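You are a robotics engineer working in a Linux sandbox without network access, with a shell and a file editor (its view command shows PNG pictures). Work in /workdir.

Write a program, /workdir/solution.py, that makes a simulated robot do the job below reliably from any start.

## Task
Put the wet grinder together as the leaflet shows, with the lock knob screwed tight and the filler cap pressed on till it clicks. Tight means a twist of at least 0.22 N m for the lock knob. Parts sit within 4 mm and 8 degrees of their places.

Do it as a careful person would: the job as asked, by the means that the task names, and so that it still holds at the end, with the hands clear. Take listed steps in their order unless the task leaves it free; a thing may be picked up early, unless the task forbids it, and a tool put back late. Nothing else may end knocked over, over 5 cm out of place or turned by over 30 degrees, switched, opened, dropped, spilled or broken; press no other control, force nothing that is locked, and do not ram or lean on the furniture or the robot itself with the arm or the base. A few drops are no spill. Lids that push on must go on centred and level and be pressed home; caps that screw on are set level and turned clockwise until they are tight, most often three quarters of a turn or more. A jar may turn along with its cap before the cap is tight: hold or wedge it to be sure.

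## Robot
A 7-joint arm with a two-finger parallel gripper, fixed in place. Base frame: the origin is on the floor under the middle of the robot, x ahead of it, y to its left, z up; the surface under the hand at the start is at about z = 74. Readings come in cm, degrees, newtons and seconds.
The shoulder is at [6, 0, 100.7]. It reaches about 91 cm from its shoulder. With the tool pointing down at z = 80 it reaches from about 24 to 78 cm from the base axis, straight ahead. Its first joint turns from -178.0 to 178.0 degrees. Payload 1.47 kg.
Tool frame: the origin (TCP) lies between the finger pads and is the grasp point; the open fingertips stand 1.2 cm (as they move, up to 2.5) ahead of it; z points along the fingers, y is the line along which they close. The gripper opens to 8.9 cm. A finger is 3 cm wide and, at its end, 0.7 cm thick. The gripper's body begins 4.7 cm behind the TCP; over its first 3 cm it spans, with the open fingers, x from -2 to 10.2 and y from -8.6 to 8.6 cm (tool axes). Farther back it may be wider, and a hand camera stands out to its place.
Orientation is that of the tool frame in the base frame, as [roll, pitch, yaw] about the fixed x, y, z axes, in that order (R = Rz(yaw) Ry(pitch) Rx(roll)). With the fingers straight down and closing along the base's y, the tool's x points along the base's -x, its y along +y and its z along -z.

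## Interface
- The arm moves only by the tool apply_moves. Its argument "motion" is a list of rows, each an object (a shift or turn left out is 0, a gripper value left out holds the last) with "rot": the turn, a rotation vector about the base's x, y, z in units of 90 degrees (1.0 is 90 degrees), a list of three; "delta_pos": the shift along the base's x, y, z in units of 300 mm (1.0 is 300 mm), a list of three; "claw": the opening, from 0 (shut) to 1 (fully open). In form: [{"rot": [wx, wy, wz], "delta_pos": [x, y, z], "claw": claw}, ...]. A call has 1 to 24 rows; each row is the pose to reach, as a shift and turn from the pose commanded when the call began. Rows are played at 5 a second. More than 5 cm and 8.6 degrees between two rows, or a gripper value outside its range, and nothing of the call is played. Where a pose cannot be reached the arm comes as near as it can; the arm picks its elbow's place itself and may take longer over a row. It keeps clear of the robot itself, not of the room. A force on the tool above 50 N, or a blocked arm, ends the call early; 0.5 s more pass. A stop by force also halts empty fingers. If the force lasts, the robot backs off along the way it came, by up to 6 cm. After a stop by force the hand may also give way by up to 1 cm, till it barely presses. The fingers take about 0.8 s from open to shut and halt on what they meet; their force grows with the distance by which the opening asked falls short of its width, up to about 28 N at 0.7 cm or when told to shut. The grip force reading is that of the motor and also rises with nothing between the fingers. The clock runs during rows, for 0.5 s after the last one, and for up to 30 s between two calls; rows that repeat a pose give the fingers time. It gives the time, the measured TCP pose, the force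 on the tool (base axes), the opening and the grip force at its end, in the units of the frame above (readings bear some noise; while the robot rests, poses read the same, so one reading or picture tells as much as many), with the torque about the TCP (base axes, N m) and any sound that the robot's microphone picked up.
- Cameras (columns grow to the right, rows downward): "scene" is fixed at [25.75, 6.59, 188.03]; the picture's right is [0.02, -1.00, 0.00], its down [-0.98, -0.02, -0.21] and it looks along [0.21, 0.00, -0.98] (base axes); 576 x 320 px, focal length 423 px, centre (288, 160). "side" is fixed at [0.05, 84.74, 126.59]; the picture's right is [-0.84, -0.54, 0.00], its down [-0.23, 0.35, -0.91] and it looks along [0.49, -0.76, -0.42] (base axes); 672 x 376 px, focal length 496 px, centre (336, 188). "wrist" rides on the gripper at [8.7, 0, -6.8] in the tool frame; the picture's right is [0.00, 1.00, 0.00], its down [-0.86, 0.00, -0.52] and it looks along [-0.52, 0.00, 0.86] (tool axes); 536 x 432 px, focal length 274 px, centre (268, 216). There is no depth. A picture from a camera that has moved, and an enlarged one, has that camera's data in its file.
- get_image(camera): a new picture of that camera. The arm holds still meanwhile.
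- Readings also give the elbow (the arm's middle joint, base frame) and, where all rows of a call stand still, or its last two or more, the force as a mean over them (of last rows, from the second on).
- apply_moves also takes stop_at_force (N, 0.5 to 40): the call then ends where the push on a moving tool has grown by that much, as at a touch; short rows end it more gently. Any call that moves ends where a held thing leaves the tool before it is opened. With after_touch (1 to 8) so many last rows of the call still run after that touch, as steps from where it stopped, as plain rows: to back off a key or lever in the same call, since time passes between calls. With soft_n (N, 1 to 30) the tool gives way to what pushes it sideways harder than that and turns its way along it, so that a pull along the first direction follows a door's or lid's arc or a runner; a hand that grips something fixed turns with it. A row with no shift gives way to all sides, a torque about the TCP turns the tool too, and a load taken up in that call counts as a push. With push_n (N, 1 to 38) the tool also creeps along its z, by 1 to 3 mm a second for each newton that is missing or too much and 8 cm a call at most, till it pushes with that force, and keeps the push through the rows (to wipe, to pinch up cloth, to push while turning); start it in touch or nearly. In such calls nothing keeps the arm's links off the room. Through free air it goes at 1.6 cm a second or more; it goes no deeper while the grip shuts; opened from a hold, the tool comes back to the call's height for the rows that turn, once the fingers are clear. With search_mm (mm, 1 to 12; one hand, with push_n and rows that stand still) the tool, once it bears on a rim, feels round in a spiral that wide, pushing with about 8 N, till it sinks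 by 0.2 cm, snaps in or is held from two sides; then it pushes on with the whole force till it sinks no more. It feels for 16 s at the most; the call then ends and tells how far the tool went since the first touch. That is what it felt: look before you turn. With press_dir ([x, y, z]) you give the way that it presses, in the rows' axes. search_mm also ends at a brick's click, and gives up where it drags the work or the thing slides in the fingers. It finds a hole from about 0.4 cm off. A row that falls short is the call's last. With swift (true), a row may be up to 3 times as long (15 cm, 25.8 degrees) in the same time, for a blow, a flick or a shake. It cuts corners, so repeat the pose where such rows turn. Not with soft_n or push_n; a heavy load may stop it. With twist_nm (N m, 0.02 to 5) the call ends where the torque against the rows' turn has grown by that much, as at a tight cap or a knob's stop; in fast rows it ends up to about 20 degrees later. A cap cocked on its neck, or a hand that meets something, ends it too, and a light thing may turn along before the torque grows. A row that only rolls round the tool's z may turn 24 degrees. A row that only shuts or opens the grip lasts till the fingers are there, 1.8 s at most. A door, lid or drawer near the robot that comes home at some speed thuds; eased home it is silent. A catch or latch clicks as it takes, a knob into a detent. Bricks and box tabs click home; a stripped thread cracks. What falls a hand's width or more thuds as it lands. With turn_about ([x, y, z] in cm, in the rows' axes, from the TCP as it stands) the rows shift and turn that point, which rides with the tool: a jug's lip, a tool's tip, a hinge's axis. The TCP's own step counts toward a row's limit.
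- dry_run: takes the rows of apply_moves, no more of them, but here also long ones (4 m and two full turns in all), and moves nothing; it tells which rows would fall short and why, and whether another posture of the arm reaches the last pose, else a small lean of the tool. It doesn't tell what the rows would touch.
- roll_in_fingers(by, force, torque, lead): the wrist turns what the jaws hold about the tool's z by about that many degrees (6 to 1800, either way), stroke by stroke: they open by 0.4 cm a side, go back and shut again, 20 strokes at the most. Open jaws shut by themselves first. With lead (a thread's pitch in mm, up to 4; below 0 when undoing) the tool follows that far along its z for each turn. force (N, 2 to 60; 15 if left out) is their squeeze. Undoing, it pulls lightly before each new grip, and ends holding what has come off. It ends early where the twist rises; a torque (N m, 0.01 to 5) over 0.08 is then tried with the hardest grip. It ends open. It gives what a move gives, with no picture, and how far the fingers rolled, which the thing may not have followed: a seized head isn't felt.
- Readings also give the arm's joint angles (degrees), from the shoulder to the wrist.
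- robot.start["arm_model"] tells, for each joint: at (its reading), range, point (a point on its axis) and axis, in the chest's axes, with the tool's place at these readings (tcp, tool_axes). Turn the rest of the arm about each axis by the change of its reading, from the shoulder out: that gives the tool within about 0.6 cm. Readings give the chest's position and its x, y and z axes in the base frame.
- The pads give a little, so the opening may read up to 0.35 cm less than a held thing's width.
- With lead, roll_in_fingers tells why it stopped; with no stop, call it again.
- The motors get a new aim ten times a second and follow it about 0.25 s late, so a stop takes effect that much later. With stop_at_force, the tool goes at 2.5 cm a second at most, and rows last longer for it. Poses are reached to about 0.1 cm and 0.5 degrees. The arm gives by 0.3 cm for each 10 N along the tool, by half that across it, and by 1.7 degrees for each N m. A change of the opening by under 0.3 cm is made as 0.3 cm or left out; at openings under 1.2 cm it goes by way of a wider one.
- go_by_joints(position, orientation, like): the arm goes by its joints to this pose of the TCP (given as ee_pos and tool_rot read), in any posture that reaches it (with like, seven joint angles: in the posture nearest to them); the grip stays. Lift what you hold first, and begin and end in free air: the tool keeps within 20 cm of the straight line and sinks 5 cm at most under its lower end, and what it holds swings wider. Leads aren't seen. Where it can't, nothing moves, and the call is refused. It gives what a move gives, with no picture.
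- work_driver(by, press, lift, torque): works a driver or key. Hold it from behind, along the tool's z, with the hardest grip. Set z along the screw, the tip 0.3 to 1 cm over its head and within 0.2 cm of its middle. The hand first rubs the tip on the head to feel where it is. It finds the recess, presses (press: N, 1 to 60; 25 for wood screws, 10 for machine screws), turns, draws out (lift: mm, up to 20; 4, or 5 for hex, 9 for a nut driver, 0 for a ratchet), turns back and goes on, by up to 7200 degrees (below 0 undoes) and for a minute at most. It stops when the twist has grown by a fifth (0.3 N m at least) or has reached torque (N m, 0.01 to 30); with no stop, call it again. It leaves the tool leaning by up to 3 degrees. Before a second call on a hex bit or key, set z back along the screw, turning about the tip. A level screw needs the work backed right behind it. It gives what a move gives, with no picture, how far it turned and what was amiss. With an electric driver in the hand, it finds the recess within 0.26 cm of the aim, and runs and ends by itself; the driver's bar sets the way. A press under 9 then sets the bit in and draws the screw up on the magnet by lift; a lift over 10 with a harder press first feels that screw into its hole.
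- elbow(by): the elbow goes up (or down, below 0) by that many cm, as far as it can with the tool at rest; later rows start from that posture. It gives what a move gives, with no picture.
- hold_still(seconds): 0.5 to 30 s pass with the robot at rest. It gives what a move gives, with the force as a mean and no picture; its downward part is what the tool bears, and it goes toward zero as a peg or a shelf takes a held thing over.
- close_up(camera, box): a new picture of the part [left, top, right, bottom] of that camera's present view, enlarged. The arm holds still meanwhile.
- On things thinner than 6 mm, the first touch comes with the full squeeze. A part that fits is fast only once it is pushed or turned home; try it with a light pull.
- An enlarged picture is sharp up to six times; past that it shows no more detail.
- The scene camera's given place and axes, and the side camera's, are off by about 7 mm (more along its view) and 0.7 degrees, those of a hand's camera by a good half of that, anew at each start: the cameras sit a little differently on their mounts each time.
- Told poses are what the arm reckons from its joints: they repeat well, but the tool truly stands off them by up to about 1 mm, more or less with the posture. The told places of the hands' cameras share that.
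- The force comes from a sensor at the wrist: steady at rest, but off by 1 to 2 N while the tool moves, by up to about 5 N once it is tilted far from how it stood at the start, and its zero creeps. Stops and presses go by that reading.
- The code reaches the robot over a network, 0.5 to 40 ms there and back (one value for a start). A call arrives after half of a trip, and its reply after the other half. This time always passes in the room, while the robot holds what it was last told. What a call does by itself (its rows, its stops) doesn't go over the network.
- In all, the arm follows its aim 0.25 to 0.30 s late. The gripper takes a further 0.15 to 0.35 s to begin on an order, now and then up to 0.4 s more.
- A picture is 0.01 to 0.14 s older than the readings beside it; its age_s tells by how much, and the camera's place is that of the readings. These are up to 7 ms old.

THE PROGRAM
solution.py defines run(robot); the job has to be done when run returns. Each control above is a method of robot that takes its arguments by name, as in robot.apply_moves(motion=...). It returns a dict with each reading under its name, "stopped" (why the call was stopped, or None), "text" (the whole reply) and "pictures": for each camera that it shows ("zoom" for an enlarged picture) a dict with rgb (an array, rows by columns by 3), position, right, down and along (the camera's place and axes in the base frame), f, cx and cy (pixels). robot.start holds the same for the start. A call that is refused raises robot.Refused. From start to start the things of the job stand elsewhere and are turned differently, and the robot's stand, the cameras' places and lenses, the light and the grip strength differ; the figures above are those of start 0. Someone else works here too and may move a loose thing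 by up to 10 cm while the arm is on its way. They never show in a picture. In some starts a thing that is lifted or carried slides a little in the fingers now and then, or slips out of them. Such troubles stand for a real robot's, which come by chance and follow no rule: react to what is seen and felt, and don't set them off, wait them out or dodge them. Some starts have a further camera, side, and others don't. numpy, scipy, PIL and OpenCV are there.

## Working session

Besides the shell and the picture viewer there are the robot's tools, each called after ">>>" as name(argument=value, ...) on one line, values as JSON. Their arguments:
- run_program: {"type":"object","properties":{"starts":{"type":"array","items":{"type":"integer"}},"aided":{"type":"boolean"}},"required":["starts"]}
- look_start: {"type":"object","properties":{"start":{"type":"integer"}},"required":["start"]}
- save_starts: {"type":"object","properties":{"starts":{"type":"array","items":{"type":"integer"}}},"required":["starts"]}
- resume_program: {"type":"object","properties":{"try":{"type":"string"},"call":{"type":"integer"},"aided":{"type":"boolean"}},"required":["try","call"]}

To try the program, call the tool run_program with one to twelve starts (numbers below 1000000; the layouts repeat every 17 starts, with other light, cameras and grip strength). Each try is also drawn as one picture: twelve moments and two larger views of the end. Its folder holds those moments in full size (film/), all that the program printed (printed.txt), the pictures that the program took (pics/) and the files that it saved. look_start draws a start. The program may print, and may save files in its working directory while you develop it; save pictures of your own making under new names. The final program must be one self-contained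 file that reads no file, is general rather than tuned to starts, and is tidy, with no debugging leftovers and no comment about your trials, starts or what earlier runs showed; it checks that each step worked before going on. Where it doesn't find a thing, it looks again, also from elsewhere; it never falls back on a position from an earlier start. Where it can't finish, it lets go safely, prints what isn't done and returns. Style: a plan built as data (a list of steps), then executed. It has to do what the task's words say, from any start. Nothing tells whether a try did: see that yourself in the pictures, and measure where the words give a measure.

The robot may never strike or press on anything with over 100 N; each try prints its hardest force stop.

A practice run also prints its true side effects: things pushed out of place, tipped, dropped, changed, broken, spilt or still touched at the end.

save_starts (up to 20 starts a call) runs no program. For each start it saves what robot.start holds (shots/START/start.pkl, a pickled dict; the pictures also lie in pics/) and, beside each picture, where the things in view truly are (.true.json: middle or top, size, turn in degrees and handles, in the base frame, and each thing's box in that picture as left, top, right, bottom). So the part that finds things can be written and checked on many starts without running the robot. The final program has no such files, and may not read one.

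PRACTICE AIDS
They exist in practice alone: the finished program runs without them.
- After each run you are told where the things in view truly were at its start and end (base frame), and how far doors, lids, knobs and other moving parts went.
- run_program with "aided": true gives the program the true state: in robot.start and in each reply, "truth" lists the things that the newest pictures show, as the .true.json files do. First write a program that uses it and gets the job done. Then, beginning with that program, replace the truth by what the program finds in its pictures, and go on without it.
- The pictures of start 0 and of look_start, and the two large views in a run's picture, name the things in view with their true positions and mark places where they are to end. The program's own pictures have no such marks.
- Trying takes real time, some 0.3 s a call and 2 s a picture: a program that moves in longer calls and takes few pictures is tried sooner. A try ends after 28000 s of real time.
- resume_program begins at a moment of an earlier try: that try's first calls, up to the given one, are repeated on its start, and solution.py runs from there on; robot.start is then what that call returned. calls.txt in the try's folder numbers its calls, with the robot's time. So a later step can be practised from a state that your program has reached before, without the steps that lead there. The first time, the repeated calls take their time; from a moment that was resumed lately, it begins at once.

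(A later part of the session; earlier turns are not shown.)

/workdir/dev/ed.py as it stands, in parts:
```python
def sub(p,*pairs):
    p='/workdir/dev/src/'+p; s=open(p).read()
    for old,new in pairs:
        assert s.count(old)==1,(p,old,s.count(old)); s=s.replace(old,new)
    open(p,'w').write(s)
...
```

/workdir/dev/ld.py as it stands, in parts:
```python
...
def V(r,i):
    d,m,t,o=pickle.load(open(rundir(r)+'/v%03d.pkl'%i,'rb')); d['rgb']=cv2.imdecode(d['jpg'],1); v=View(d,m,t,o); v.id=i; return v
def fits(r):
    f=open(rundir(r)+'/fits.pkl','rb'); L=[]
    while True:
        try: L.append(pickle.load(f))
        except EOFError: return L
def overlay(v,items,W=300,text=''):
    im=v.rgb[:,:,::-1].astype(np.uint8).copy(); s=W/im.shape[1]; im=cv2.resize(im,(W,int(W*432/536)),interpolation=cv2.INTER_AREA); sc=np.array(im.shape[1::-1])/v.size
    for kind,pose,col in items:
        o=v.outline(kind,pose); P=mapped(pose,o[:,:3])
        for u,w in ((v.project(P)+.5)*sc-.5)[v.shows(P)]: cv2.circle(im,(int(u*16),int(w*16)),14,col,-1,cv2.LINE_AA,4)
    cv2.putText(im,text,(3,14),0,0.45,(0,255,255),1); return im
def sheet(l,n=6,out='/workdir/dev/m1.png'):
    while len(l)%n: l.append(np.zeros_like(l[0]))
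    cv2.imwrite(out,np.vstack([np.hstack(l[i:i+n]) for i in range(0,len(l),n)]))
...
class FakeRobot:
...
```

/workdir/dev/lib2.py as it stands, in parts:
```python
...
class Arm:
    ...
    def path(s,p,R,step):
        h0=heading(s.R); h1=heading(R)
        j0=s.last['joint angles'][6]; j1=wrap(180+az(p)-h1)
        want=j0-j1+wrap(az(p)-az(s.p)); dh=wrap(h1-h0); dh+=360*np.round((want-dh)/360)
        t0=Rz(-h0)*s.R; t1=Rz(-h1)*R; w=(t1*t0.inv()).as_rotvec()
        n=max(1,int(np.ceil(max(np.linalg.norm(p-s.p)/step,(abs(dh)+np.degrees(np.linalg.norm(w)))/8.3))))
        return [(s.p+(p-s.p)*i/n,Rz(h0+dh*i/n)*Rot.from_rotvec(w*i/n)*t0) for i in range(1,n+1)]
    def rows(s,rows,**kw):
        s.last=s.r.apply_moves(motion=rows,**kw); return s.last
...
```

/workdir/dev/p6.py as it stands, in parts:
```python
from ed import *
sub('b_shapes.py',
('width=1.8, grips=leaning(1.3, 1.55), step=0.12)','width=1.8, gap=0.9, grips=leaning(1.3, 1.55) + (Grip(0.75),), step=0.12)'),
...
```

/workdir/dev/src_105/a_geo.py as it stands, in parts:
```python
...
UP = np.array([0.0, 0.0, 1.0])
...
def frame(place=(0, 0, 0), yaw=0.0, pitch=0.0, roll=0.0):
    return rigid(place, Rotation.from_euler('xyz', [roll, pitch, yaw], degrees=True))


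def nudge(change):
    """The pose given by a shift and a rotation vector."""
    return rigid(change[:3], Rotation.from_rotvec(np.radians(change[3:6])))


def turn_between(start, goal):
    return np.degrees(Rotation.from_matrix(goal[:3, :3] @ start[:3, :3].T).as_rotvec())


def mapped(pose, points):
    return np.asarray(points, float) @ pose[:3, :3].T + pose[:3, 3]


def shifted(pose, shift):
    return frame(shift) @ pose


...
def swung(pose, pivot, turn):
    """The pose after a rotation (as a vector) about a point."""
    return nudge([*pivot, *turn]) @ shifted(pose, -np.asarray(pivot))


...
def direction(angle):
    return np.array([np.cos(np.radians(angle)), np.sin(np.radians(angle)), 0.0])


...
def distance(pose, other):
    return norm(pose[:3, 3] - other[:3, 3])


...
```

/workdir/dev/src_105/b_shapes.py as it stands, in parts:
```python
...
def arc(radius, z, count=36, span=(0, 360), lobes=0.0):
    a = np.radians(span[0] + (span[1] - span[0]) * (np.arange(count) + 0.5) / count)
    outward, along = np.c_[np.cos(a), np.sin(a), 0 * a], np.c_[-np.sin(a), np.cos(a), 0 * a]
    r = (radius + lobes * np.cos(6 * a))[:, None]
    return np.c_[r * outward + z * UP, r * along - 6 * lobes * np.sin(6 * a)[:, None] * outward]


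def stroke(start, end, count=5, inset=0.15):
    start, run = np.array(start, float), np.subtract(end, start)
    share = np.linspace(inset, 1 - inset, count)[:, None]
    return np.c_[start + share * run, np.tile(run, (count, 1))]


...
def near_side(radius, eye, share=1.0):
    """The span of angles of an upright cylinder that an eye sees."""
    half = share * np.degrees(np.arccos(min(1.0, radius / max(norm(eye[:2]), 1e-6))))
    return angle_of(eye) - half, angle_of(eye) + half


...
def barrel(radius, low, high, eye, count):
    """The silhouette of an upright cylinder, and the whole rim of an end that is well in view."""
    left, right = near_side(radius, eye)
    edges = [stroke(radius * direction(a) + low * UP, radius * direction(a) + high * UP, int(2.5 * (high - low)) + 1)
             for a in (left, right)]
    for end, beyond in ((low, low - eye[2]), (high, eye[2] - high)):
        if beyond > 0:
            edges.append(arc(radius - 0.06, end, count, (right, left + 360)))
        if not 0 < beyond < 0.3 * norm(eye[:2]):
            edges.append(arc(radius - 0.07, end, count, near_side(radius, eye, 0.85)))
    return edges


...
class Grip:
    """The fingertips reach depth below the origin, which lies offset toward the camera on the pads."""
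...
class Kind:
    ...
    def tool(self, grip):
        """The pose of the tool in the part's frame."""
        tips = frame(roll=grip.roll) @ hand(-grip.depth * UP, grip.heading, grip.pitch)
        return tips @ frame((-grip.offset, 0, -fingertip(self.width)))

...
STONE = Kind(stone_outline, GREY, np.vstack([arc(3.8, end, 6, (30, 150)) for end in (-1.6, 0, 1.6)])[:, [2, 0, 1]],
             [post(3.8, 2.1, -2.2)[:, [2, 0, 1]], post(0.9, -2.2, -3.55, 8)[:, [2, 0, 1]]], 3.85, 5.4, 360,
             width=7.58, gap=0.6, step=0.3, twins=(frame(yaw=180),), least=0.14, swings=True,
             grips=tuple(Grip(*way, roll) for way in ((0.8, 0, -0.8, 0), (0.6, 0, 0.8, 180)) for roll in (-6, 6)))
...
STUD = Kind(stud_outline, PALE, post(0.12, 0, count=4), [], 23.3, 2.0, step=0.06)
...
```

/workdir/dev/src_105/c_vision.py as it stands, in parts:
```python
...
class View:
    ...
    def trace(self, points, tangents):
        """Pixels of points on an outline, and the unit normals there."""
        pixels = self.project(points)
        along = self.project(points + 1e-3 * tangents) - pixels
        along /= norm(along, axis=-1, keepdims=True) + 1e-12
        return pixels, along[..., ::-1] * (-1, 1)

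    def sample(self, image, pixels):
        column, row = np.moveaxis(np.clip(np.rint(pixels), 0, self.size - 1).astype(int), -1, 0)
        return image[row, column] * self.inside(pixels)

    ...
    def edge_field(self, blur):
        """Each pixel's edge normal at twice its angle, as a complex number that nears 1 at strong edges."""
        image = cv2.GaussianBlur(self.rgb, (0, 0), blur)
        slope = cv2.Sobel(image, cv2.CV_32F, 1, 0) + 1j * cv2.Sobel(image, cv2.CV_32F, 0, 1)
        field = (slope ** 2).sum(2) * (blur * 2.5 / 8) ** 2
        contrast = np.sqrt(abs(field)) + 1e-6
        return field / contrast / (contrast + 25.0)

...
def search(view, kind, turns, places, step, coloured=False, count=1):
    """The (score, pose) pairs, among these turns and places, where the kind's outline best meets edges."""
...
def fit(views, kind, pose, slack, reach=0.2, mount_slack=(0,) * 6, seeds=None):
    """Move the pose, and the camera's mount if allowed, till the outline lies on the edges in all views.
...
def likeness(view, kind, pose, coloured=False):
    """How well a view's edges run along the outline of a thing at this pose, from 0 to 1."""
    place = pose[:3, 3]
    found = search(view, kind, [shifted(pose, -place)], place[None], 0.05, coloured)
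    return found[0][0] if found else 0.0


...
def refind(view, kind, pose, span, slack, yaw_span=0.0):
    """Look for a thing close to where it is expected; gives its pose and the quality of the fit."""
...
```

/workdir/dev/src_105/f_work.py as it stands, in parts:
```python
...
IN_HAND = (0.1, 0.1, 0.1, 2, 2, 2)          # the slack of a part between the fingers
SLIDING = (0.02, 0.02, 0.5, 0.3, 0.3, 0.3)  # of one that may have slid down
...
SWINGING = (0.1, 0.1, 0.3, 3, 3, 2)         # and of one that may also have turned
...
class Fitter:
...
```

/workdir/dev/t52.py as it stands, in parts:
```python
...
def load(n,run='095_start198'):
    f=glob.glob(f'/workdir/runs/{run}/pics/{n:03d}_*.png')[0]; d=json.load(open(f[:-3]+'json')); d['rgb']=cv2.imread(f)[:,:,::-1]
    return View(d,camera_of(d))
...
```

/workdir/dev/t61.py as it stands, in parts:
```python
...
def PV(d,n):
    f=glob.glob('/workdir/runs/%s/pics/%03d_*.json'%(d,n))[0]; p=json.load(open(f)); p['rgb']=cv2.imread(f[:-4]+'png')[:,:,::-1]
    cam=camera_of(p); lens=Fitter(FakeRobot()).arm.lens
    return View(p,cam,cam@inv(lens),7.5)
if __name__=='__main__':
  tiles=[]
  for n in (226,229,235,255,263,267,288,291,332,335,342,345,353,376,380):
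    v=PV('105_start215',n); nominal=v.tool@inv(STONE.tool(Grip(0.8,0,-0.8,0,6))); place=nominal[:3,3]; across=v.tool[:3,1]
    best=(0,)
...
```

View /workdir/dev/m2.png

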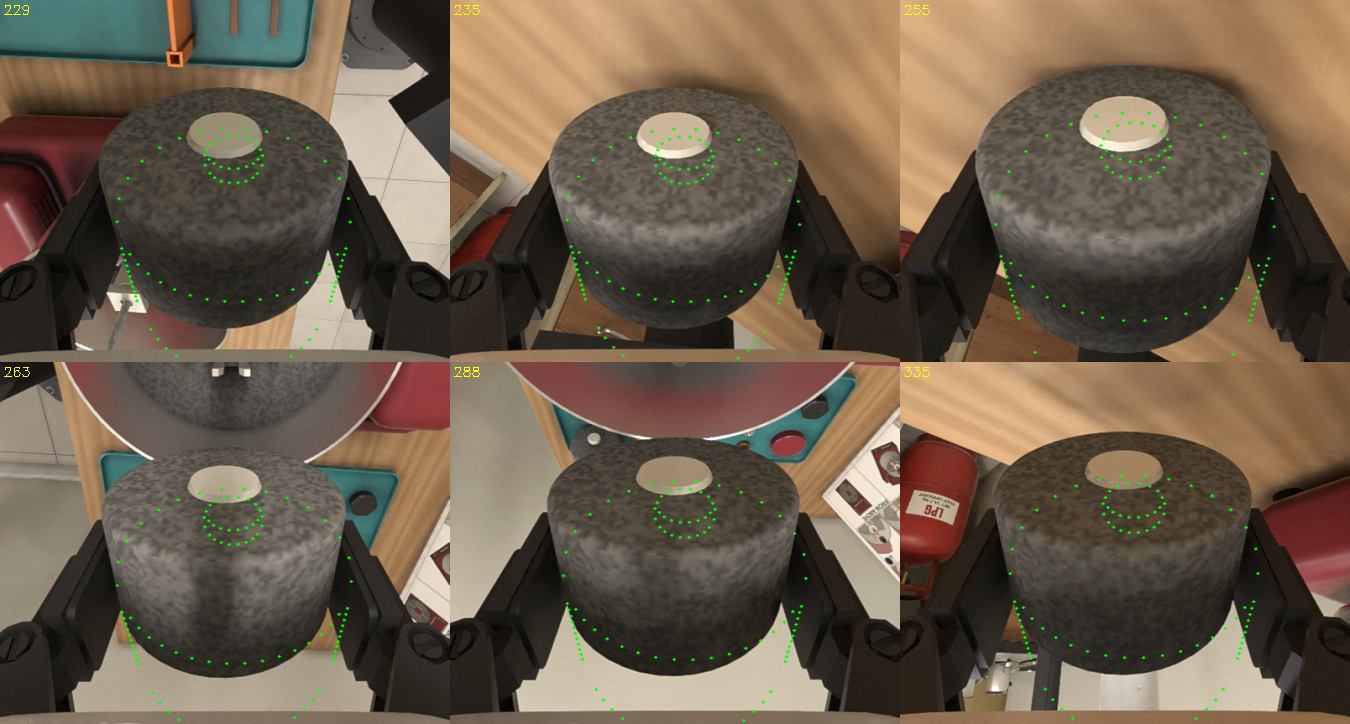

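```bash
cd /workdir/dev; sed -i 's/Grip(0.8,0,-0.8,0,6)/Grip(0.6,0,0.8,180,6)/' t61.py; python t61.py
```

```text
226 m 0.41 q 0.84 in tool [-0.55 -0.07  1.48] swing [-0.2 24.5  0.2] world [ 21.71 -33.95  77.71] axle slope 24.5 tool z 79.18
229 m 0.41 q 0.86 in tool [ 0.3  -0.08  1.09] swing [ 0.1 24.5  0.9] world [ 21.01 -34.5   99.58] axle slope 24.3 tool z 100.65
235 m 0.20 q 0.64 in tool [-0.46  0.06  0.52] swing [-0.  30.1 -0.1] world [57.38 -0.65 80.59] axle slope 30.0 tool z 81.12
255 m 0.16 q 0.67 in tool [ 1.05 -0.03  0.44] swing [ 0.  31.5  0. ] world [59.06 -0.45 78.38] axle slope 31.5 tool z 78.83
263 m 0.34 q 0.83 in tool [ 0.37 -0.01  1.4 ] swing [ 0.2 26.2 -0.3] world [ 40.66 -30.97 104.08] axle slope 26.3 tool z 105.48
267 m 0.32 q 0.83 in tool [-0.07 -0.04  1.62] swing [ 0.1 26.2 -0.3] world [ 48.68 -22.2   96.56] axle slope 0.9 tool z 97.99
288 m 0.33 q 0.84 in tool [ 0.85 -0.03  1.17] swing [ 0.  26.2  0. ] world [ 43.74 -27.41 104.12] axle slope 0.6 tool z 105.54
291 m 0.26 q 0.70 in tool [-0.04 -0.02  1.61] swing [-0.5 26.2 -0.6] world [ 48.66 -22.24  96.53] axle slope 0.6 tool z 97.97
332 m 0.31 q 0.86 in tool [-0.6  -0.07  1.87] swing [ 0.6 26.2  0.4] world [ 48.08 -22.67 100.88] axle slope 1.0 tool z 102.32
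335 m 0.23 q 0.56 in tool [-0.57 -0.04  1.87] swing [-0.  26.2 -0.1] world [58.08 -0.48 82.83] axle slope 0.5 tool z 84.27
342 m 0.34 q 0.69 in tool [-0.8  -0.04  1.44] swing [-0.8 38.3 -0. ] world [58.1  -0.43 78.89] axle slope 12.7 tool z 79.84
345 m 0.30 q 0.86 in tool [-0.59 -0.06  1.85] swing [-0.5 26.1  0.4] world [58.42 -0.63 78.43] axle slope 0.2 tool z 79.84
353 m 0.45 q 0.89 in tool [ 0.23 -0.02  1.44] swing [ 0.2 26.1 -0.7] world [58.92 -0.49 82.9 ] axle slope -0.2 tool z 84.30
376 m 0.44 q 0.86 in tool [ 0.21 -0.    1.4 ] swing [-0.1 25.8 -0.2] world [58.95 -0.52 78.43] axle slope 0.1 tool z 79.78
380 m 0.39 q 0.81 in tool [ 2.38 -0.01  0.05] swing [ 0.4 32.4 -0.4] world [61.75 -0.85 78.67] axle slope 6.5 tool z 79.76
```

View /workdir/dev/m2.png

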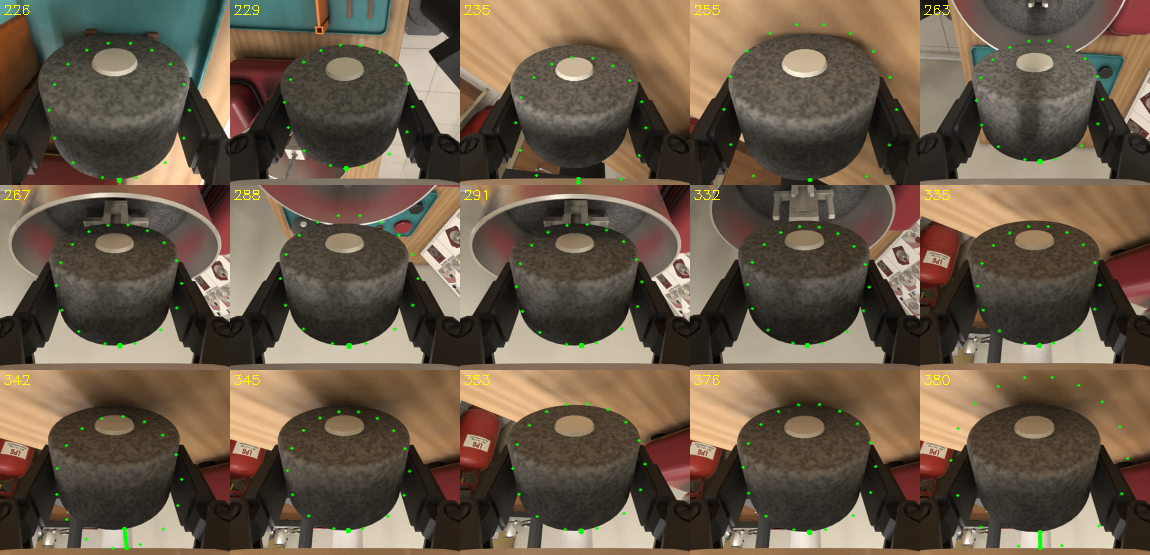

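```bash
cd /workdir/dev; cat > e1.py <<'E'
from ed import *
sub('b_shapes.py',
('''    left, right = near_side(radius, eye)
    edges = [stroke(radius * direction(a) + low * UP''','''    if norm(eye[:2]) < 1.15 * radius:
        return [arc(radius - 0.06, np.clip(eye[2], low, high), 3 * count)]
    left, right = near_side(radius, eye)
    edges = [stroke(radius * direction(a) + low * UP'''))
E
python e1.py; python build.py; python t61.py
```

```text
226 m 0.20 q 0.61 in tool [-0.69  0.03  1.76] swing [-0.2 19.9 -1.1] world [ 21.76 -33.8   77.42] axle slope 20.1 tool z 79.18
229 m 0.19 q 0.60 in tool [-0.7   0.03  1.77] swing [-0.2 19.9 -1.2] world [ 21.7  -33.78  98.89] axle slope 20.0 tool z 100.65
235 m 0.17 q 0.63 in tool [-0.69  0.03  1.76] swing [-0.2 19.6 -1.1] world [57.15 -0.49 79.37] axle slope 19.7 tool z 81.12
255 m 0.16 q 0.59 in tool [-0.73 -0.03  1.72] swing [-0.  20.3 -0.2] world [57.28 -0.43 77.11] axle slope 20.2 tool z 78.83
263 m 0.11 q 0.46 in tool [ 1.64 -0.01  1.18] swing [ -0.  -15.6  -0. ] world [ 41.51 -30.02 104.31] axle slope -15.5 tool z 105.48
267 m 0.10 q 0.43 in tool [ 0.65 -0.03  1.51] swing [-0.2 19.7 -0.9] world [ 49.14 -21.69  96.35] axle slope -5.6 tool z 97.99
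288 m 0.11 q 0.39 in tool [0.09 0.03 1.73] swing [-0.1 20.7 -0.2] world [ 43.17 -28.15 103.94] axle slope -4.9 tool z 105.54
291 m 0.11 q 0.41 in tool [ 0.15 -0.06  1.63] swing [-0.  20.1 -0.2] world [ 48.75 -22.09  96.43] axle slope -5.5 tool z 97.97
332 m 0.11 q 0.39 in tool [ 1.98 -0.    1.03] swing [  0.3 -14.8  -2.3] world [ 49.87 -20.66 100.54] axle slope -40.0 tool z 102.32
335 m 0.11 q 0.54 in tool [0.01 0.01 2.16] swing [-0.   4.2 -1. ] world [58.48 -0.54 82.32] axle slope -21.6 tool z 84.27
342 m 0.11 q 0.40 in tool [0.56 0.01 1.56] swing [-0.1 20.1 -0.3] world [59.27 -0.49 78.19] axle slope -5.6 tool z 79.84
345 m 0.10 q 0.47 in tool [-0.2   0.04  2.28] swing [-0.  -3.9  0.2] world [58.58 -0.73 77.88] axle slope -29.8 tool z 79.84
353 m 0.11 q 0.41 in tool [0.26 0.   1.77] swing [-0.1 15.3 -1. ] world [58.8  -0.51 82.59] axle slope -10.9 tool z 84.30
376 m 0.12 q 0.41 in tool [ 0.4  -0.03  1.53] swing [-0.1 20.2 -0.6] world [59.07 -0.49 78.23] axle slope -5.5 tool z 79.78
380 m 0.14 q 0.49 in tool [ 0.51 -0.06  1.45] swing [ 0.  20.   0.1] world [59.46 -0.79 78.23] axle slope -5.9 tool z 79.76
```

View /workdir/dev/m2.png

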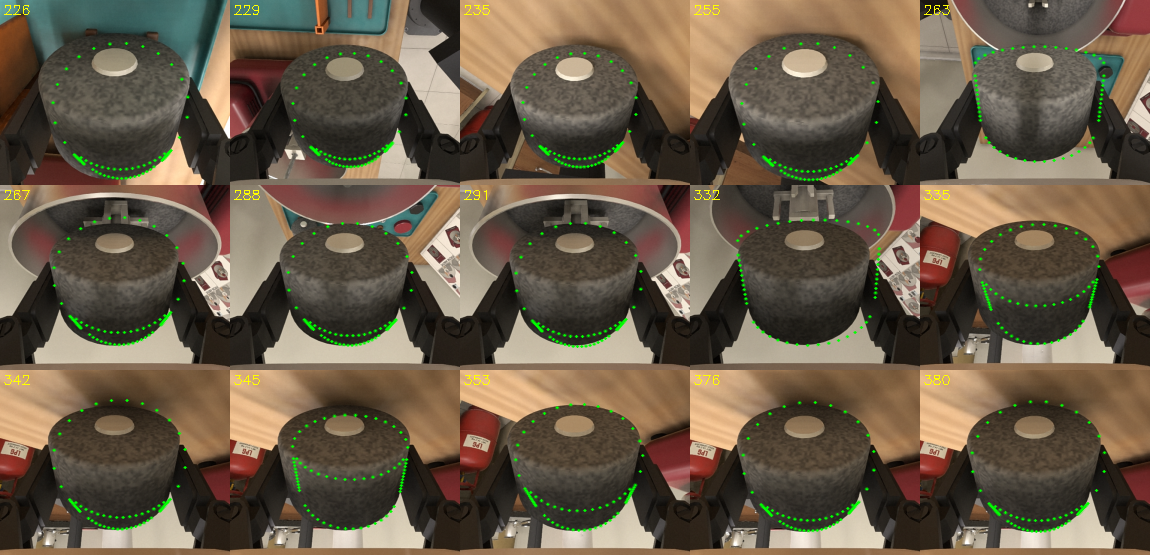

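>>> save_starts(starts=[215,220])

```text
shots/215: start.pkl, pics/000_scene.true.json, pics/000_wrist.true.json, pics/000_side.true.json
shots/220: start.pkl, pics/000_scene.true.json, pics/000_wrist.true.json, pics/000_side.true.json
```

```bash
cd /workdir/dev; python - <<'E'
from ld import *
for s in (0,215,220): L=Fitter(FakeRobot(s)).arm.lens; print(s,L[:3,3],L[:3,2])
E
sed -i "s/lens=Fitter(FakeRobot()).arm.lens/lens=Fitter(FakeRobot(int(d.split('start')[1]))).arm.lens/" t61.py
cat > t62.py <<'E'
from t61 import *
tiles=[]
for n in (229,235,255,263,288,335):
    v=PV('105_start215',n); nominal=v.tool@inv(STONE.tool(Grip(0.6,0,0.8,180,0)))
    p,q,_=fit([v],STONE,nominal,IN_HAND,0.15); print(n,q,likeness(v,STONE,p),(inv(v.tool)@p)[:3,3],turn_between(inv(v.tool)@nominal,inv(v.tool)@p))
    tiles.append(overlay(v,[(STONE,nominal,(0,0,255)),(STONE,p,(0,255,0))],450,str(n)))
sheet(tiles,3,'m2.png')
E
python t62.py
```

```text
0 [ 8.6  -0.02 -6.8 ] [-0.52 -0.    0.85]
215 [ 8.59  0.04 -6.8 ] [-0.52  0.    0.86]
220 [ 8.76  0.03 -6.77] [-0.52 -0.    0.86]
229 0.44285714285714284 0.1421589259066957 [ 0.81 -0.07  1.04] [ 0.   -0.32 -0.04]
235 0.42857142857142855 0.14226021288629986 [ 0.82 -0.06  1.02] [-0.   -0.68 -0.28]
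255 0.40625 0.1427274465517386 [ 0.83 -0.04  1.05] [ 0.   -0.16  0.18]
263 0.37142857142857144 0.17297099752016704 [ 0.79 -0.    1.09] [-0.01 -0.54 -0.28]
288 0.3142857142857143 0.14274674021123557 [ 0.79 -0.    1.1 ] [-0.   -0.46  0.01]
335 0.37142857142857144 0.0915184069688377 [ 0.77 -0.03  1.11] [-0.   -0.39  0.05]
```

View /workdir/dev/m2.png

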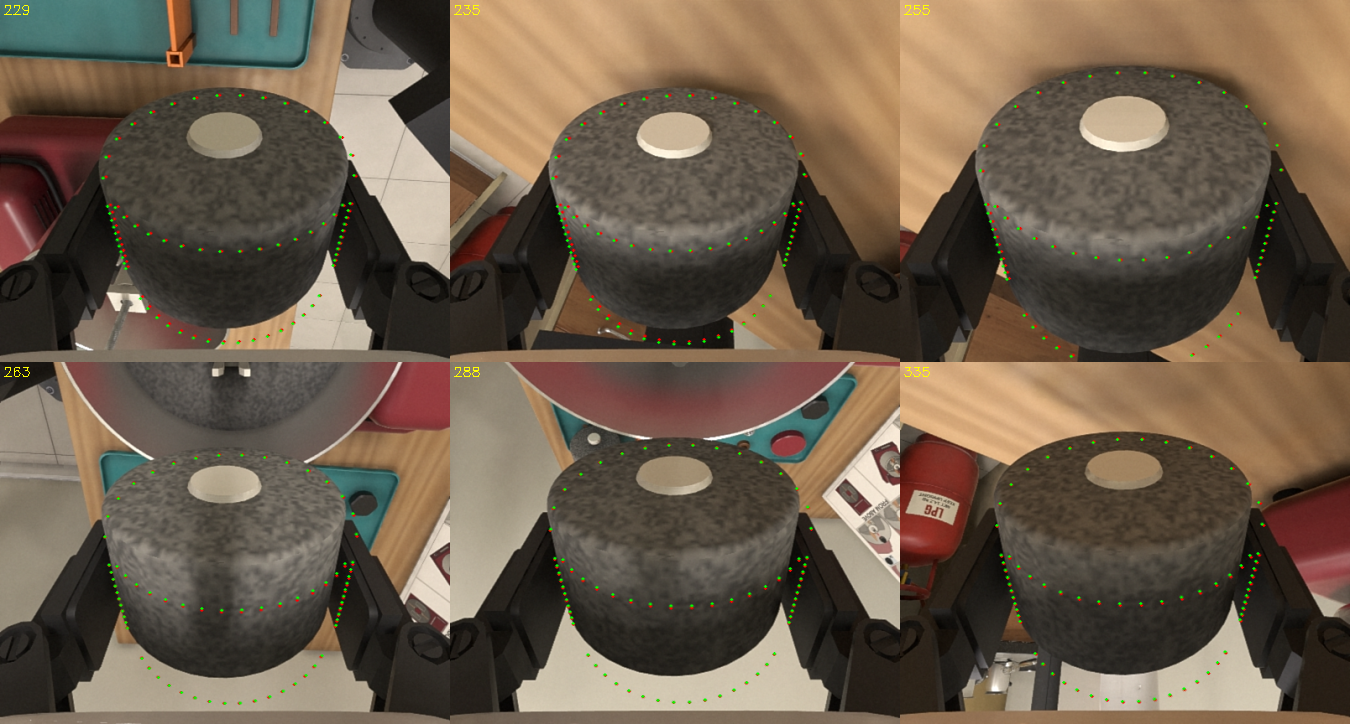

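```bash
cd /workdir/dev; cat > t63.py <<'E'
from ld import *
import re
out=[]
for d in sorted(glob.glob('/workdir/runs/*/log.txt')):
    d=os.path.dirname(d); n=int(os.path.basename(d)[:3])
    if n<57: continue
    r='%d:%s'%(n,d.split('start')[1]); 
    try: F=fits(r)
    except Exception: continue
    k=-1; mode=None; first=False
    for line in open(d+'/log.txt'):
        if line.startswith('> '): mode=line.split()[1]; first=True
        elif line.startswith('   fit '):
            k+=1
            if k<len(F) and F[k][0]=='STONE' and mode=='check_hold' and first: out.append([r,F[k][1][0],F[k][2],None]); first=False
        elif line.startswith('  SLIDE') and 'stone' in line and out and out[-1][0]==r: out[-1][3]=line.strip()
pickle.dump(out,open('t63.pkl','wb'))
print(len(out)); side=[]
for r,i,p,s in out:
    if s: print(r,i,s)
E
python t63.py | cut -c1-110 | tail -50
```

```text
245
63:106 63 SLIDE first stone [-0.65 -0.01  0.24] [-0.    1.07  0.02]
64:106 77 SLIDE first stone [-0.5  -0.    0.27] [-0.01  2.24 -0.22]
64:110 70 SLIDE second stone [-0.02 -0.01  0.34] [-0.   -0.61  0.22]
64:110 71 SLIDE second stone [0.12 0.   0.09] [-0.01 -7.25  0.13]
75:146 71 SLIDE first stone [-0.22  0.    0.25] [-0.    2.24  0.01]
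76:159 53 SLIDE first stone [0.18 0.01 0.4 ] [ 0.08 21.02  0.11]
76:162 61 SLIDE second stone [-0.38  0.    0.31] [0.   5.69 0.05]
102:194 79 SLIDE second stone [-0.33  0.    0.19] [-0.01  1.49 -0.38]
102:199 60 SLIDE second stone [-0.22  0.    0.3 ] [-0.    2.25 -0.07]
102:199 68 SLIDE first stone [0.1  0.01 1.24] [ 0.    1.05 -0.38]
```

```bash
cd /workdir/dev; cat > t64.py <<'E'
from ld import *
D=pickle.load(open('t63.pkl','rb'))
tiles=[]; n180=0; rows=[]
for r,i,p,s in D:
    v=V(r,i); h=inv(v.tool)@p; side=h[0,0]>0   # stone x along tool x -> camera on the cap side
    rows.append((r,i,side,s))
    n180+=side
print(n180,len(D))
pickle.dump(rows,open('t64.pkl','wb'))
sel=[d for d,row in zip(D,rows) if d[3]]+[d for d,row in zip(D,rows) if row[2] and not d[3]][::12][:5]
for r,i,p,s in sel:
    v=V(r,i); tiles.append(overlay(v,[(STONE,p,(0,255,0))],270,'%s %d'%(r,i)))
sheet(tiles,5,'m2.png')
E
python t64.py
```

```text
43 245
```

View /workdir/dev/m2.png

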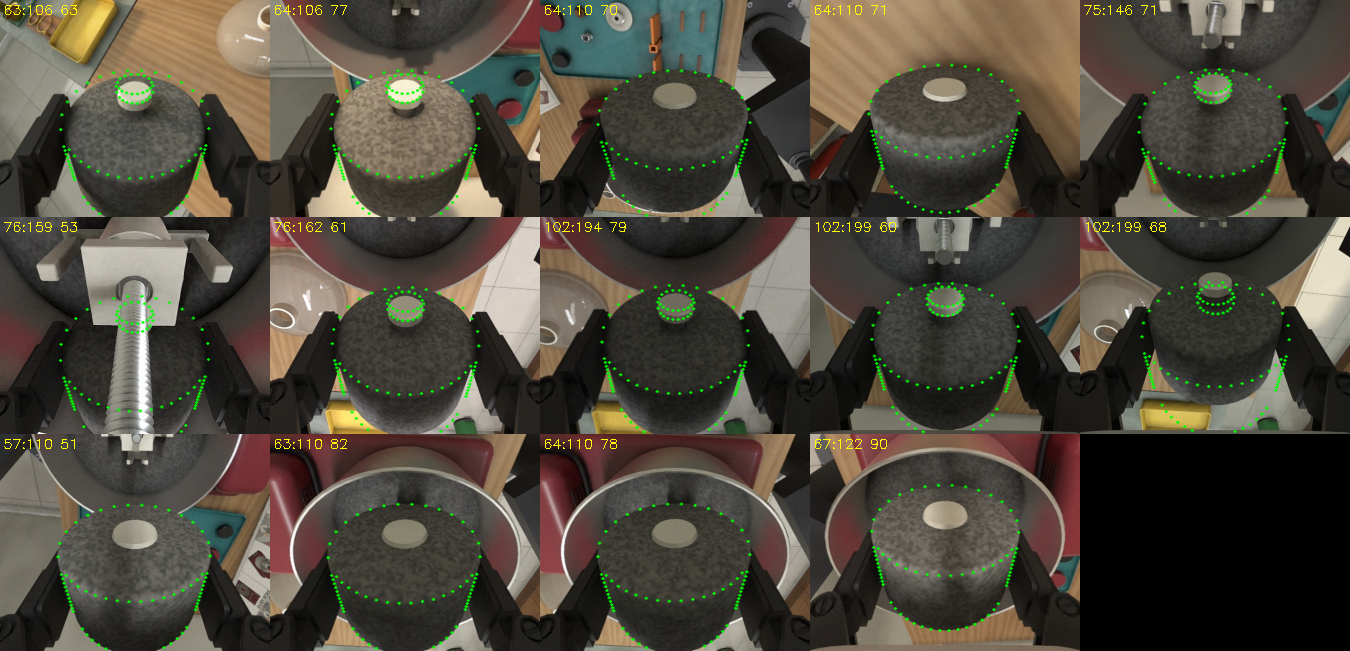

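```bash
cd /workdir/dev; cat > t65.py <<'E'
from ld import *
from dataclasses import replace
D=pickle.load(open('t63.pkl','rb')); rows=pickle.load(open('t64.pkl','rb'))
sel=[d for d,row in zip(D,rows) if row[2] and not d[3]][::2]
xs=np.arange(2.0,2.75,0.05); rs=np.arange(0.8,1.25,0.025)
S=np.zeros((2,len(xs),len(rs)))
for r,i,p,s in sel:
    v=V(r,i); p=fit([v],STONE,p,IN_HAND,0.12)[0]; field=v.edge_field(1.0); eye=mapped(inv(p),v.camera[:3,3])[[1,2,0]]
    l,rr=near_side(1.0,eye)
    for a,x in enumerate(xs):
        for b,rad in enumerate(rs):
            for c,span in enumerate(((rr,l+360),(l,rr))):
                o=arc(rad,x,24,span)[:,[2,0,1,5,3,4]]
                px,n=v.trace(mapped(p,o[:,:3]),o[:,3:]@p[:3,:3].T)
                S[c,a,b]+=(v.sample(field,px)*(n[:,0]-1j*n[:,1])**2).real.mean()/len(sel)
for c in (0,1):
    print('far' if c==0 else 'near'); print('     ',rs[::2])
    for a,x in enumerate(xs): print('%.2f'%x,S[c,a,::2])
E
python t65.py
```

```text
far
      [0.8  0.85 0.9  0.95 1.   1.05 1.1  1.15 1.2 ]
2.00 [-0.01 -0.01 -0.01 -0.01 -0.    0.02  0.03  0.09  0.19]
2.05 [-0.01 -0.   -0.   -0.    0.    0.03  0.05  0.12  0.24]
2.10 [-0.   -0.01 -0.01  0.    0.01  0.03  0.07  0.19  0.32]
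2.15 [-0.   -0.01 -0.    0.   -0.    0.04  0.13  0.31  0.46]
2.20 [-0.   -0.    0.   -0.    0.01  0.08  0.27  0.53  0.66]
2.25 [-0.   -0.    0.    0.02  0.06  0.2   0.58  0.75  0.65]
2.30 [0.   0.01 0.03 0.07 0.21 0.59 0.77 0.73 0.45]
2.35 [0.02 0.04 0.1  0.29 0.55 0.74 0.73 0.48 0.06]
2.40 [0.06 0.17 0.37 0.54 0.66 0.68 0.42 0.08 0.02]
2.45 [0.26 0.41 0.53 0.59 0.55 0.33 0.13 0.04 0.02]
2.50 [ 0.44  0.51  0.51  0.39  0.23  0.15  0.08  0.02 -0.01]
2.55 [ 0.49  0.41  0.27  0.18  0.13  0.09  0.04 -0.01  0.01]
2.60 [0.3  0.2  0.15 0.12 0.08 0.04 0.01 0.01 0.01]
2.65 [ 0.14  0.12  0.08  0.04  0.02  0.01  0.01  0.   -0.  ]
2.70 [ 0.07  0.05  0.02  0.02 -0.01 -0.01 -0.01 -0.01  0.01]
near
      [0.8  0.85 0.9  0.95 1.   1.05 1.1  1.15 1.2 ]
2.00 [0.12 0.06 0.04 0.09 0.33 0.54 0.63 0.46 0.21]
2.05 [0.23 0.15 0.07 0.05 0.07 0.33 0.6  0.7  0.44]
2.10 [0.21 0.25 0.18 0.09 0.05 0.08 0.36 0.7  0.71]
2.15 [0.08 0.21 0.27 0.21 0.1  0.07 0.06 0.45 0.73]
2.20 [0.01 0.06 0.19 0.29 0.25 0.13 0.06 0.12 0.52]
2.25 [-0.01 -0.    0.04  0.19  0.32  0.31  0.12  0.07  0.21]
2.30 [-0.01 -0.01 -0.    0.03  0.18  0.39  0.34  0.1   0.13]
2.35 [-0.01 -0.01 -0.01 -0.    0.03  0.24  0.43  0.29  0.11]
2.40 [-0.01 -0.01 -0.01 -0.01  0.    0.08  0.29  0.38  0.24]
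2.45 [-0.01 -0.01 -0.01 -0.01 -0.01  0.04  0.14  0.24  0.26]
2.50 [-0.01 -0.01 -0.01 -0.01 -0.01  0.04  0.08  0.11  0.16]
2.55 [-0.01 -0.01 -0.01 -0.01 -0.01  0.02  0.04  0.04  0.05]
2.60 [-0.01 -0.02 -0.02 -0.02 -0.01 -0.    0.01 -0.    0.  ]
2.65 [-0.02 -0.02 -0.03 -0.03 -0.03 -0.02 -0.02 -0.03 -0.03]
2.70 [-0.02 -0.04 -0.04 -0.05 -0.06 -0.05 -0.05 -0.06 -0.05]
```

```bash
cd /workdir/dev; cat > t66.py <<'E'
from ld import *
from dataclasses import replace
from types import SimpleNamespace as NS
import time
def barrel_old(radius, low, high, eye, count):
    left, right = near_side(radius, eye)
    edges = [stroke(radius * direction(a) + low * UP, radius * direction(a) + high * UP, int(2.5 * (high - low)) + 1) for a in (left, right)]
    for end, beyond in ((low, low - eye[2]), (high, eye[2] - high)):
        if beyond > 0: edges.append(arc(radius - 0.06, end, count, (right, left + 360)))
        if not 0 < beyond < 0.3 * norm(eye[:2]): edges.append(arc(radius - 0.07, end, count, near_side(radius, eye, 0.85)))
    return edges
def make(bar,cap):
    def outline(eye):
        eye = eye[[1, 2, 0]]
        edges = bar(3.8, -2.0, 2.0, eye, 16)
        if eye[2] < 0.38 * norm(eye[:2]) - 3.3: edges += bar(0.9, -3.55, -3.0, eye, 8)
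        if cap and eye[2] > 0.3 * norm(eye[:2]) + 2.3:
            left, right = near_side(1.1, eye)
            edges += [arc(1.1, 2.3, cap, (right, left + 360)), arc(1.1, 2.02, cap, (left, right))]
        return np.vstack(edges)[:, [2, 0, 1, 5, 3, 4]]
    return outline
def barrel_even(radius, low, high, eye, count):
    if norm(eye[:2]) < 1.5 * radius: return [arc(radius - 0.06, np.clip(eye[2], low, high), 3 * count)]
    return barrel_old(radius, low, high, eye, count)
def hold(view,kind,before,swing):
    tool=view.tool; across=tool[:3,1]; place,rising=before[:3,3],UP-across[2]*across
    down,sideways=kind.slide
    plumb = place + np.arange(-down, 0.31, 0.06)[:, None] * rising
    plane = (plumb[:, None] + np.arange(-sideways, sideways + 0.01, 0.06)[:, None] * tool[:3, 0]).reshape(-1, 3)
    motions = [(1.2, [0], plumb, SLIDING)]+[(1.4, range(-swing, swing+1, 2), band, SWINGING) for band in np.array_split(plane, 5)]
    guesses = [(1.0, before, IN_HAND), (1.1, before, SLIDING)]
    for handicap, angles, places, slack in motions:
        turns = [nudge([0, 0, 0, *angle * across]) @ shifted(before, -place) for angle in angles]
        guesses += [(handicap, start, slack) for _, start in search(view, kind, turns, places, 0.08)]
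    best, now = 0.1, before
    for handicap, start, slack in guesses:
        pose, quality, _ = fit([view], kind, start, slack, 0.12)
        merit = quality * likeness(view, kind, pose) / handicap
        if quality > 0.4 and merit > best: best, now = merit, pose
    return now,best
VAR={'old':(make(barrel_old,0),30),'cap30':(make(barrel,10),30),'cap16':(make(barrel,10),16),'even30':(make(barrel_even,10),30)}
if __name__=='__main__':
  D=pickle.load(open('t63.pkl','rb')); rows=pickle.load(open('t64.pkl','rb'))
  sel=[d for d,row in zip(D,rows) if row[2] and not d[3]][::2]+[d for d,row in zip(D,rows) if not row[2] and not d[3]][::8]
  for name in sys.argv[1:]:
    outline,swing=VAR[name]; kind=replace(STONE,outline=outline); rng=np.random.default_rng(0); res=[]; t0=time.time()
    for r,i,p,s in sel:
        v=V(r,i); across=v.tool[:3,1]
        for pert in (0,1):
            a,dn,sd=(rng.uniform(-14,14),rng.uniform(0,1),rng.uniform(-.45,.45)) if pert else (0,0,0)
            before=shifted(swung(p,p[:3,3],a*across),dn*UP+sd*v.tool[:3,0])
            now,m=hold(v,kind,before,swing)
            res.append((pert,(inv(v.tool)@p)[0,0]>0,distance(now,p),abs(turn_between(p,now)@across),m,r,i))
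    for pert in (0,1):
        for side in (1,0):
            R=[x for x in res if x[0]==pert and x[1]==side]; A=np.array([x[2:5] for x in R])
            print(name,'pert',pert,'cap' if side else 'button',len(R),'median',np.median(A,0),'bad',[(x[5],x[6],round(x[2],2),round(x[3]),round(x[4],2)) for x in R if x[2]>0.25 or x[3]>4],flush=True)
    print('time',time.time()-t0)
E
(OMP_NUM_THREADS=1 python t66.py old cap16 > o1.txt &  OMP_NUM_THREADS=1 python t66.py cap30 even30 > o2.txt; wait); cat o1.txt o2.txt | sed 's/np.float64//g'
```

```text
old pert 0 cap 21 median [0.01 0.14 0.38] bad []
old pert 0 button 25 median [0.01 0.23 0.3 ] bad []
old pert 1 cap 21 median [0.04 1.29 0.24] bad [('63:110', 75, (0.54), 18, (0.13)), ('64:116', 90, (0.66), 24, (0.32)), ('67:122', 83, (1.15), 21, (0.15)), ('67:122', 90, (0.6), 25, (0.24))]
old pert 1 button 25 median [0.02 0.73 0.22] bad []
time 71.37904167175293
cap16 pert 0 cap 21 median [0.01 0.12 0.42] bad []
cap16 pert 0 button 25 median [0.01 0.23 0.3 ] bad []
cap16 pert 1 cap 21 median [0.01 0.15 0.31] bad []
cap16 pert 1 button 25 median [0.02 0.73 0.22] bad []
time 56.88498830795288
cap30 pert 0 cap 21 median [0.01 0.12 0.42] bad []
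cap30 pert 0 button 25 median [0.01 0.23 0.3 ] bad []
cap30 pert 1 cap 21 median [0.01 0.15 0.31] bad []
cap30 pert 1 button 25 median [0.02 0.73 0.22] bad []
time 71.81631851196289
even30 pert 0 cap 21 median [0.01 0.12 0.42] bad []
even30 pert 0 button 25 median [0.01 0.23 0.3 ] bad []
even30 pert 1 cap 21 median [0.01 0.15 0.31] bad []
even30 pert 1 button 25 median [0.02 0.73 0.22] bad []
time 72.41132473945618
```

```bash
cd /workdir/dev; cat > t67.py <<'E'
from t66 import *
from t61 import PV
D=pickle.load(open('t63.pkl','rb'))
# calibrate 215 offline
views=[PV('105_start215',n) for n in (12,15,17,20,24,26,29,33)]
tip=frame((44.9,-26.3,97.3)); seeds=[];vs=[]
for v in views:
    v.opening=8.89; s,q=refind(v,STUD,tip,1.2,(0.3,0.3,0.1,0,0,0))
    if q>0.6: seeds.append(s); vs.append(v)
tip,q,mount=fit(vs,STUD,np.mean(seeds,0),(1,1,1,0,0,0),0.15,(0.4,)*3+(0.5,)*3,seeds); print(len(vs),q,tip[:3,3],mount[:3,3])
cases=[(V(r,i),p,'%s %d'%(r,i)) for r,i,p,s in D if s and (r,i) in (('76:159',53),('102:199',68),('64:110',70),('64:110',71),('76:162',61))]
for n in (235,263,288,335,273):
    v=PV('105_start215',n); v.camera=v.camera@mount; cases.append((v,v.tool@inv(STONE.tool(Grip(0.6,0,0.8,180,0))),'215 %d'%n))
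tiles=[]
for v,p,t in cases:
    print(t,end=': ')
    for name in VAR:
        kind=replace(STONE,outline=VAR[name][0]); now,m=hold(v,kind,p,VAR[name][1])
        print(name,'%.0f'%(turn_between(p,now)@v.tool[:3,1]),(inv(v.tool)@now-inv(v.tool)@p)[:3,3].round(1),'%.2f'%m,end=' | ')
    print(); tiles.append(overlay(v,[(kind,now,(0,255,0))],270,t))
sheet(tiles,5,'m2.png')
E
python t67.py
```

```text
8 1.0 [ 44.98 -26.22  97.31] [ 0.21  0.34 -0.15]
64:110 70: old -2 [ 0.  -0.   0.3] 0.26 | cap30 -2 [ 0.  -0.   0.3] 0.29 | cap16 -2 [ 0.  -0.   0.3] 0.29 | even30 -2 [ 0.  -0.   0.3] 0.29 | 
64:110 71: old -7 [0.1 0.  0.1] 0.23 | cap30 -5 [ 0.1 -0.   0.1] 0.30 | cap16 -5 [ 0.1 -0.   0.1] 0.30 | even30 -5 [ 0.1 -0.   0.1] 0.30 | 
76:159 53: old 23 [-0.4  0.   0.5] 0.10 | cap30 0 [0. 0. 0.] 0.10 | cap16 0 [0. 0. 0.] 0.10 | even30 0 [0. 0. 0.] 0.10 | 
76:162 61: old 6 [-0.4  0.   0.3] 0.21 | cap30 6 [-0.4  0.   0.3] 0.21 | cap16 6 [-0.4  0.   0.3] 0.21 | even30 6 [-0.4  0.   0.3] 0.21 | 
102:199 68: old 1 [0.1 0.  1.2] 0.22 | cap30 1 [0.1 0.  1.2] 0.22 | cap16 1 [0.1 0.  1.2] 0.22 | even30 1 [0.1 0.  1.2] 0.22 | 
215 235: old 0 [-0.   0.  -0.1] 0.33 | cap30 -0 [-0.   0.  -0.1] 0.47 | cap16 -0 [-0.   0.  -0.1] 0.47 | even30 -0 [-0.   0.  -0.1] 0.47 | 
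215 263: old -8 [0.1 0.  0.2] 0.30 | cap30 -5 [0.1 0.  0.2] 0.36 | cap16 -5 [0.1 0.  0.2] 0.36 | even30 -5 [0.1 0.  0.2] 0.36 | 
215 288: old -8 [0.1 0.  0.2] 0.25 | cap30 -5 [0.1 0.  0.2] 0.36 | cap16 -5 [0.1 0.  0.2] 0.36 | even30 -5 [0.1 0.  0.2] 0.36 | 
215 335: old -7 [0.2 0.  0.2] 0.27 | cap30 -6 [0.1 0.  0.2] 0.31 | cap16 -6 [0.1 0.  0.2] 0.31 | even30 -6 [0.1 0.  0.2] 0.31 | 
215 273: old 26 [-0.6  0.  -0. ] 0.34 | cap30 -29 [-0.5 -0.   0. ] 0.10 | cap16 -7 [0.2 0.  0.1] 0.11 | even30 -29 [-0.5 -0.   0. ] 0.10 | 
```

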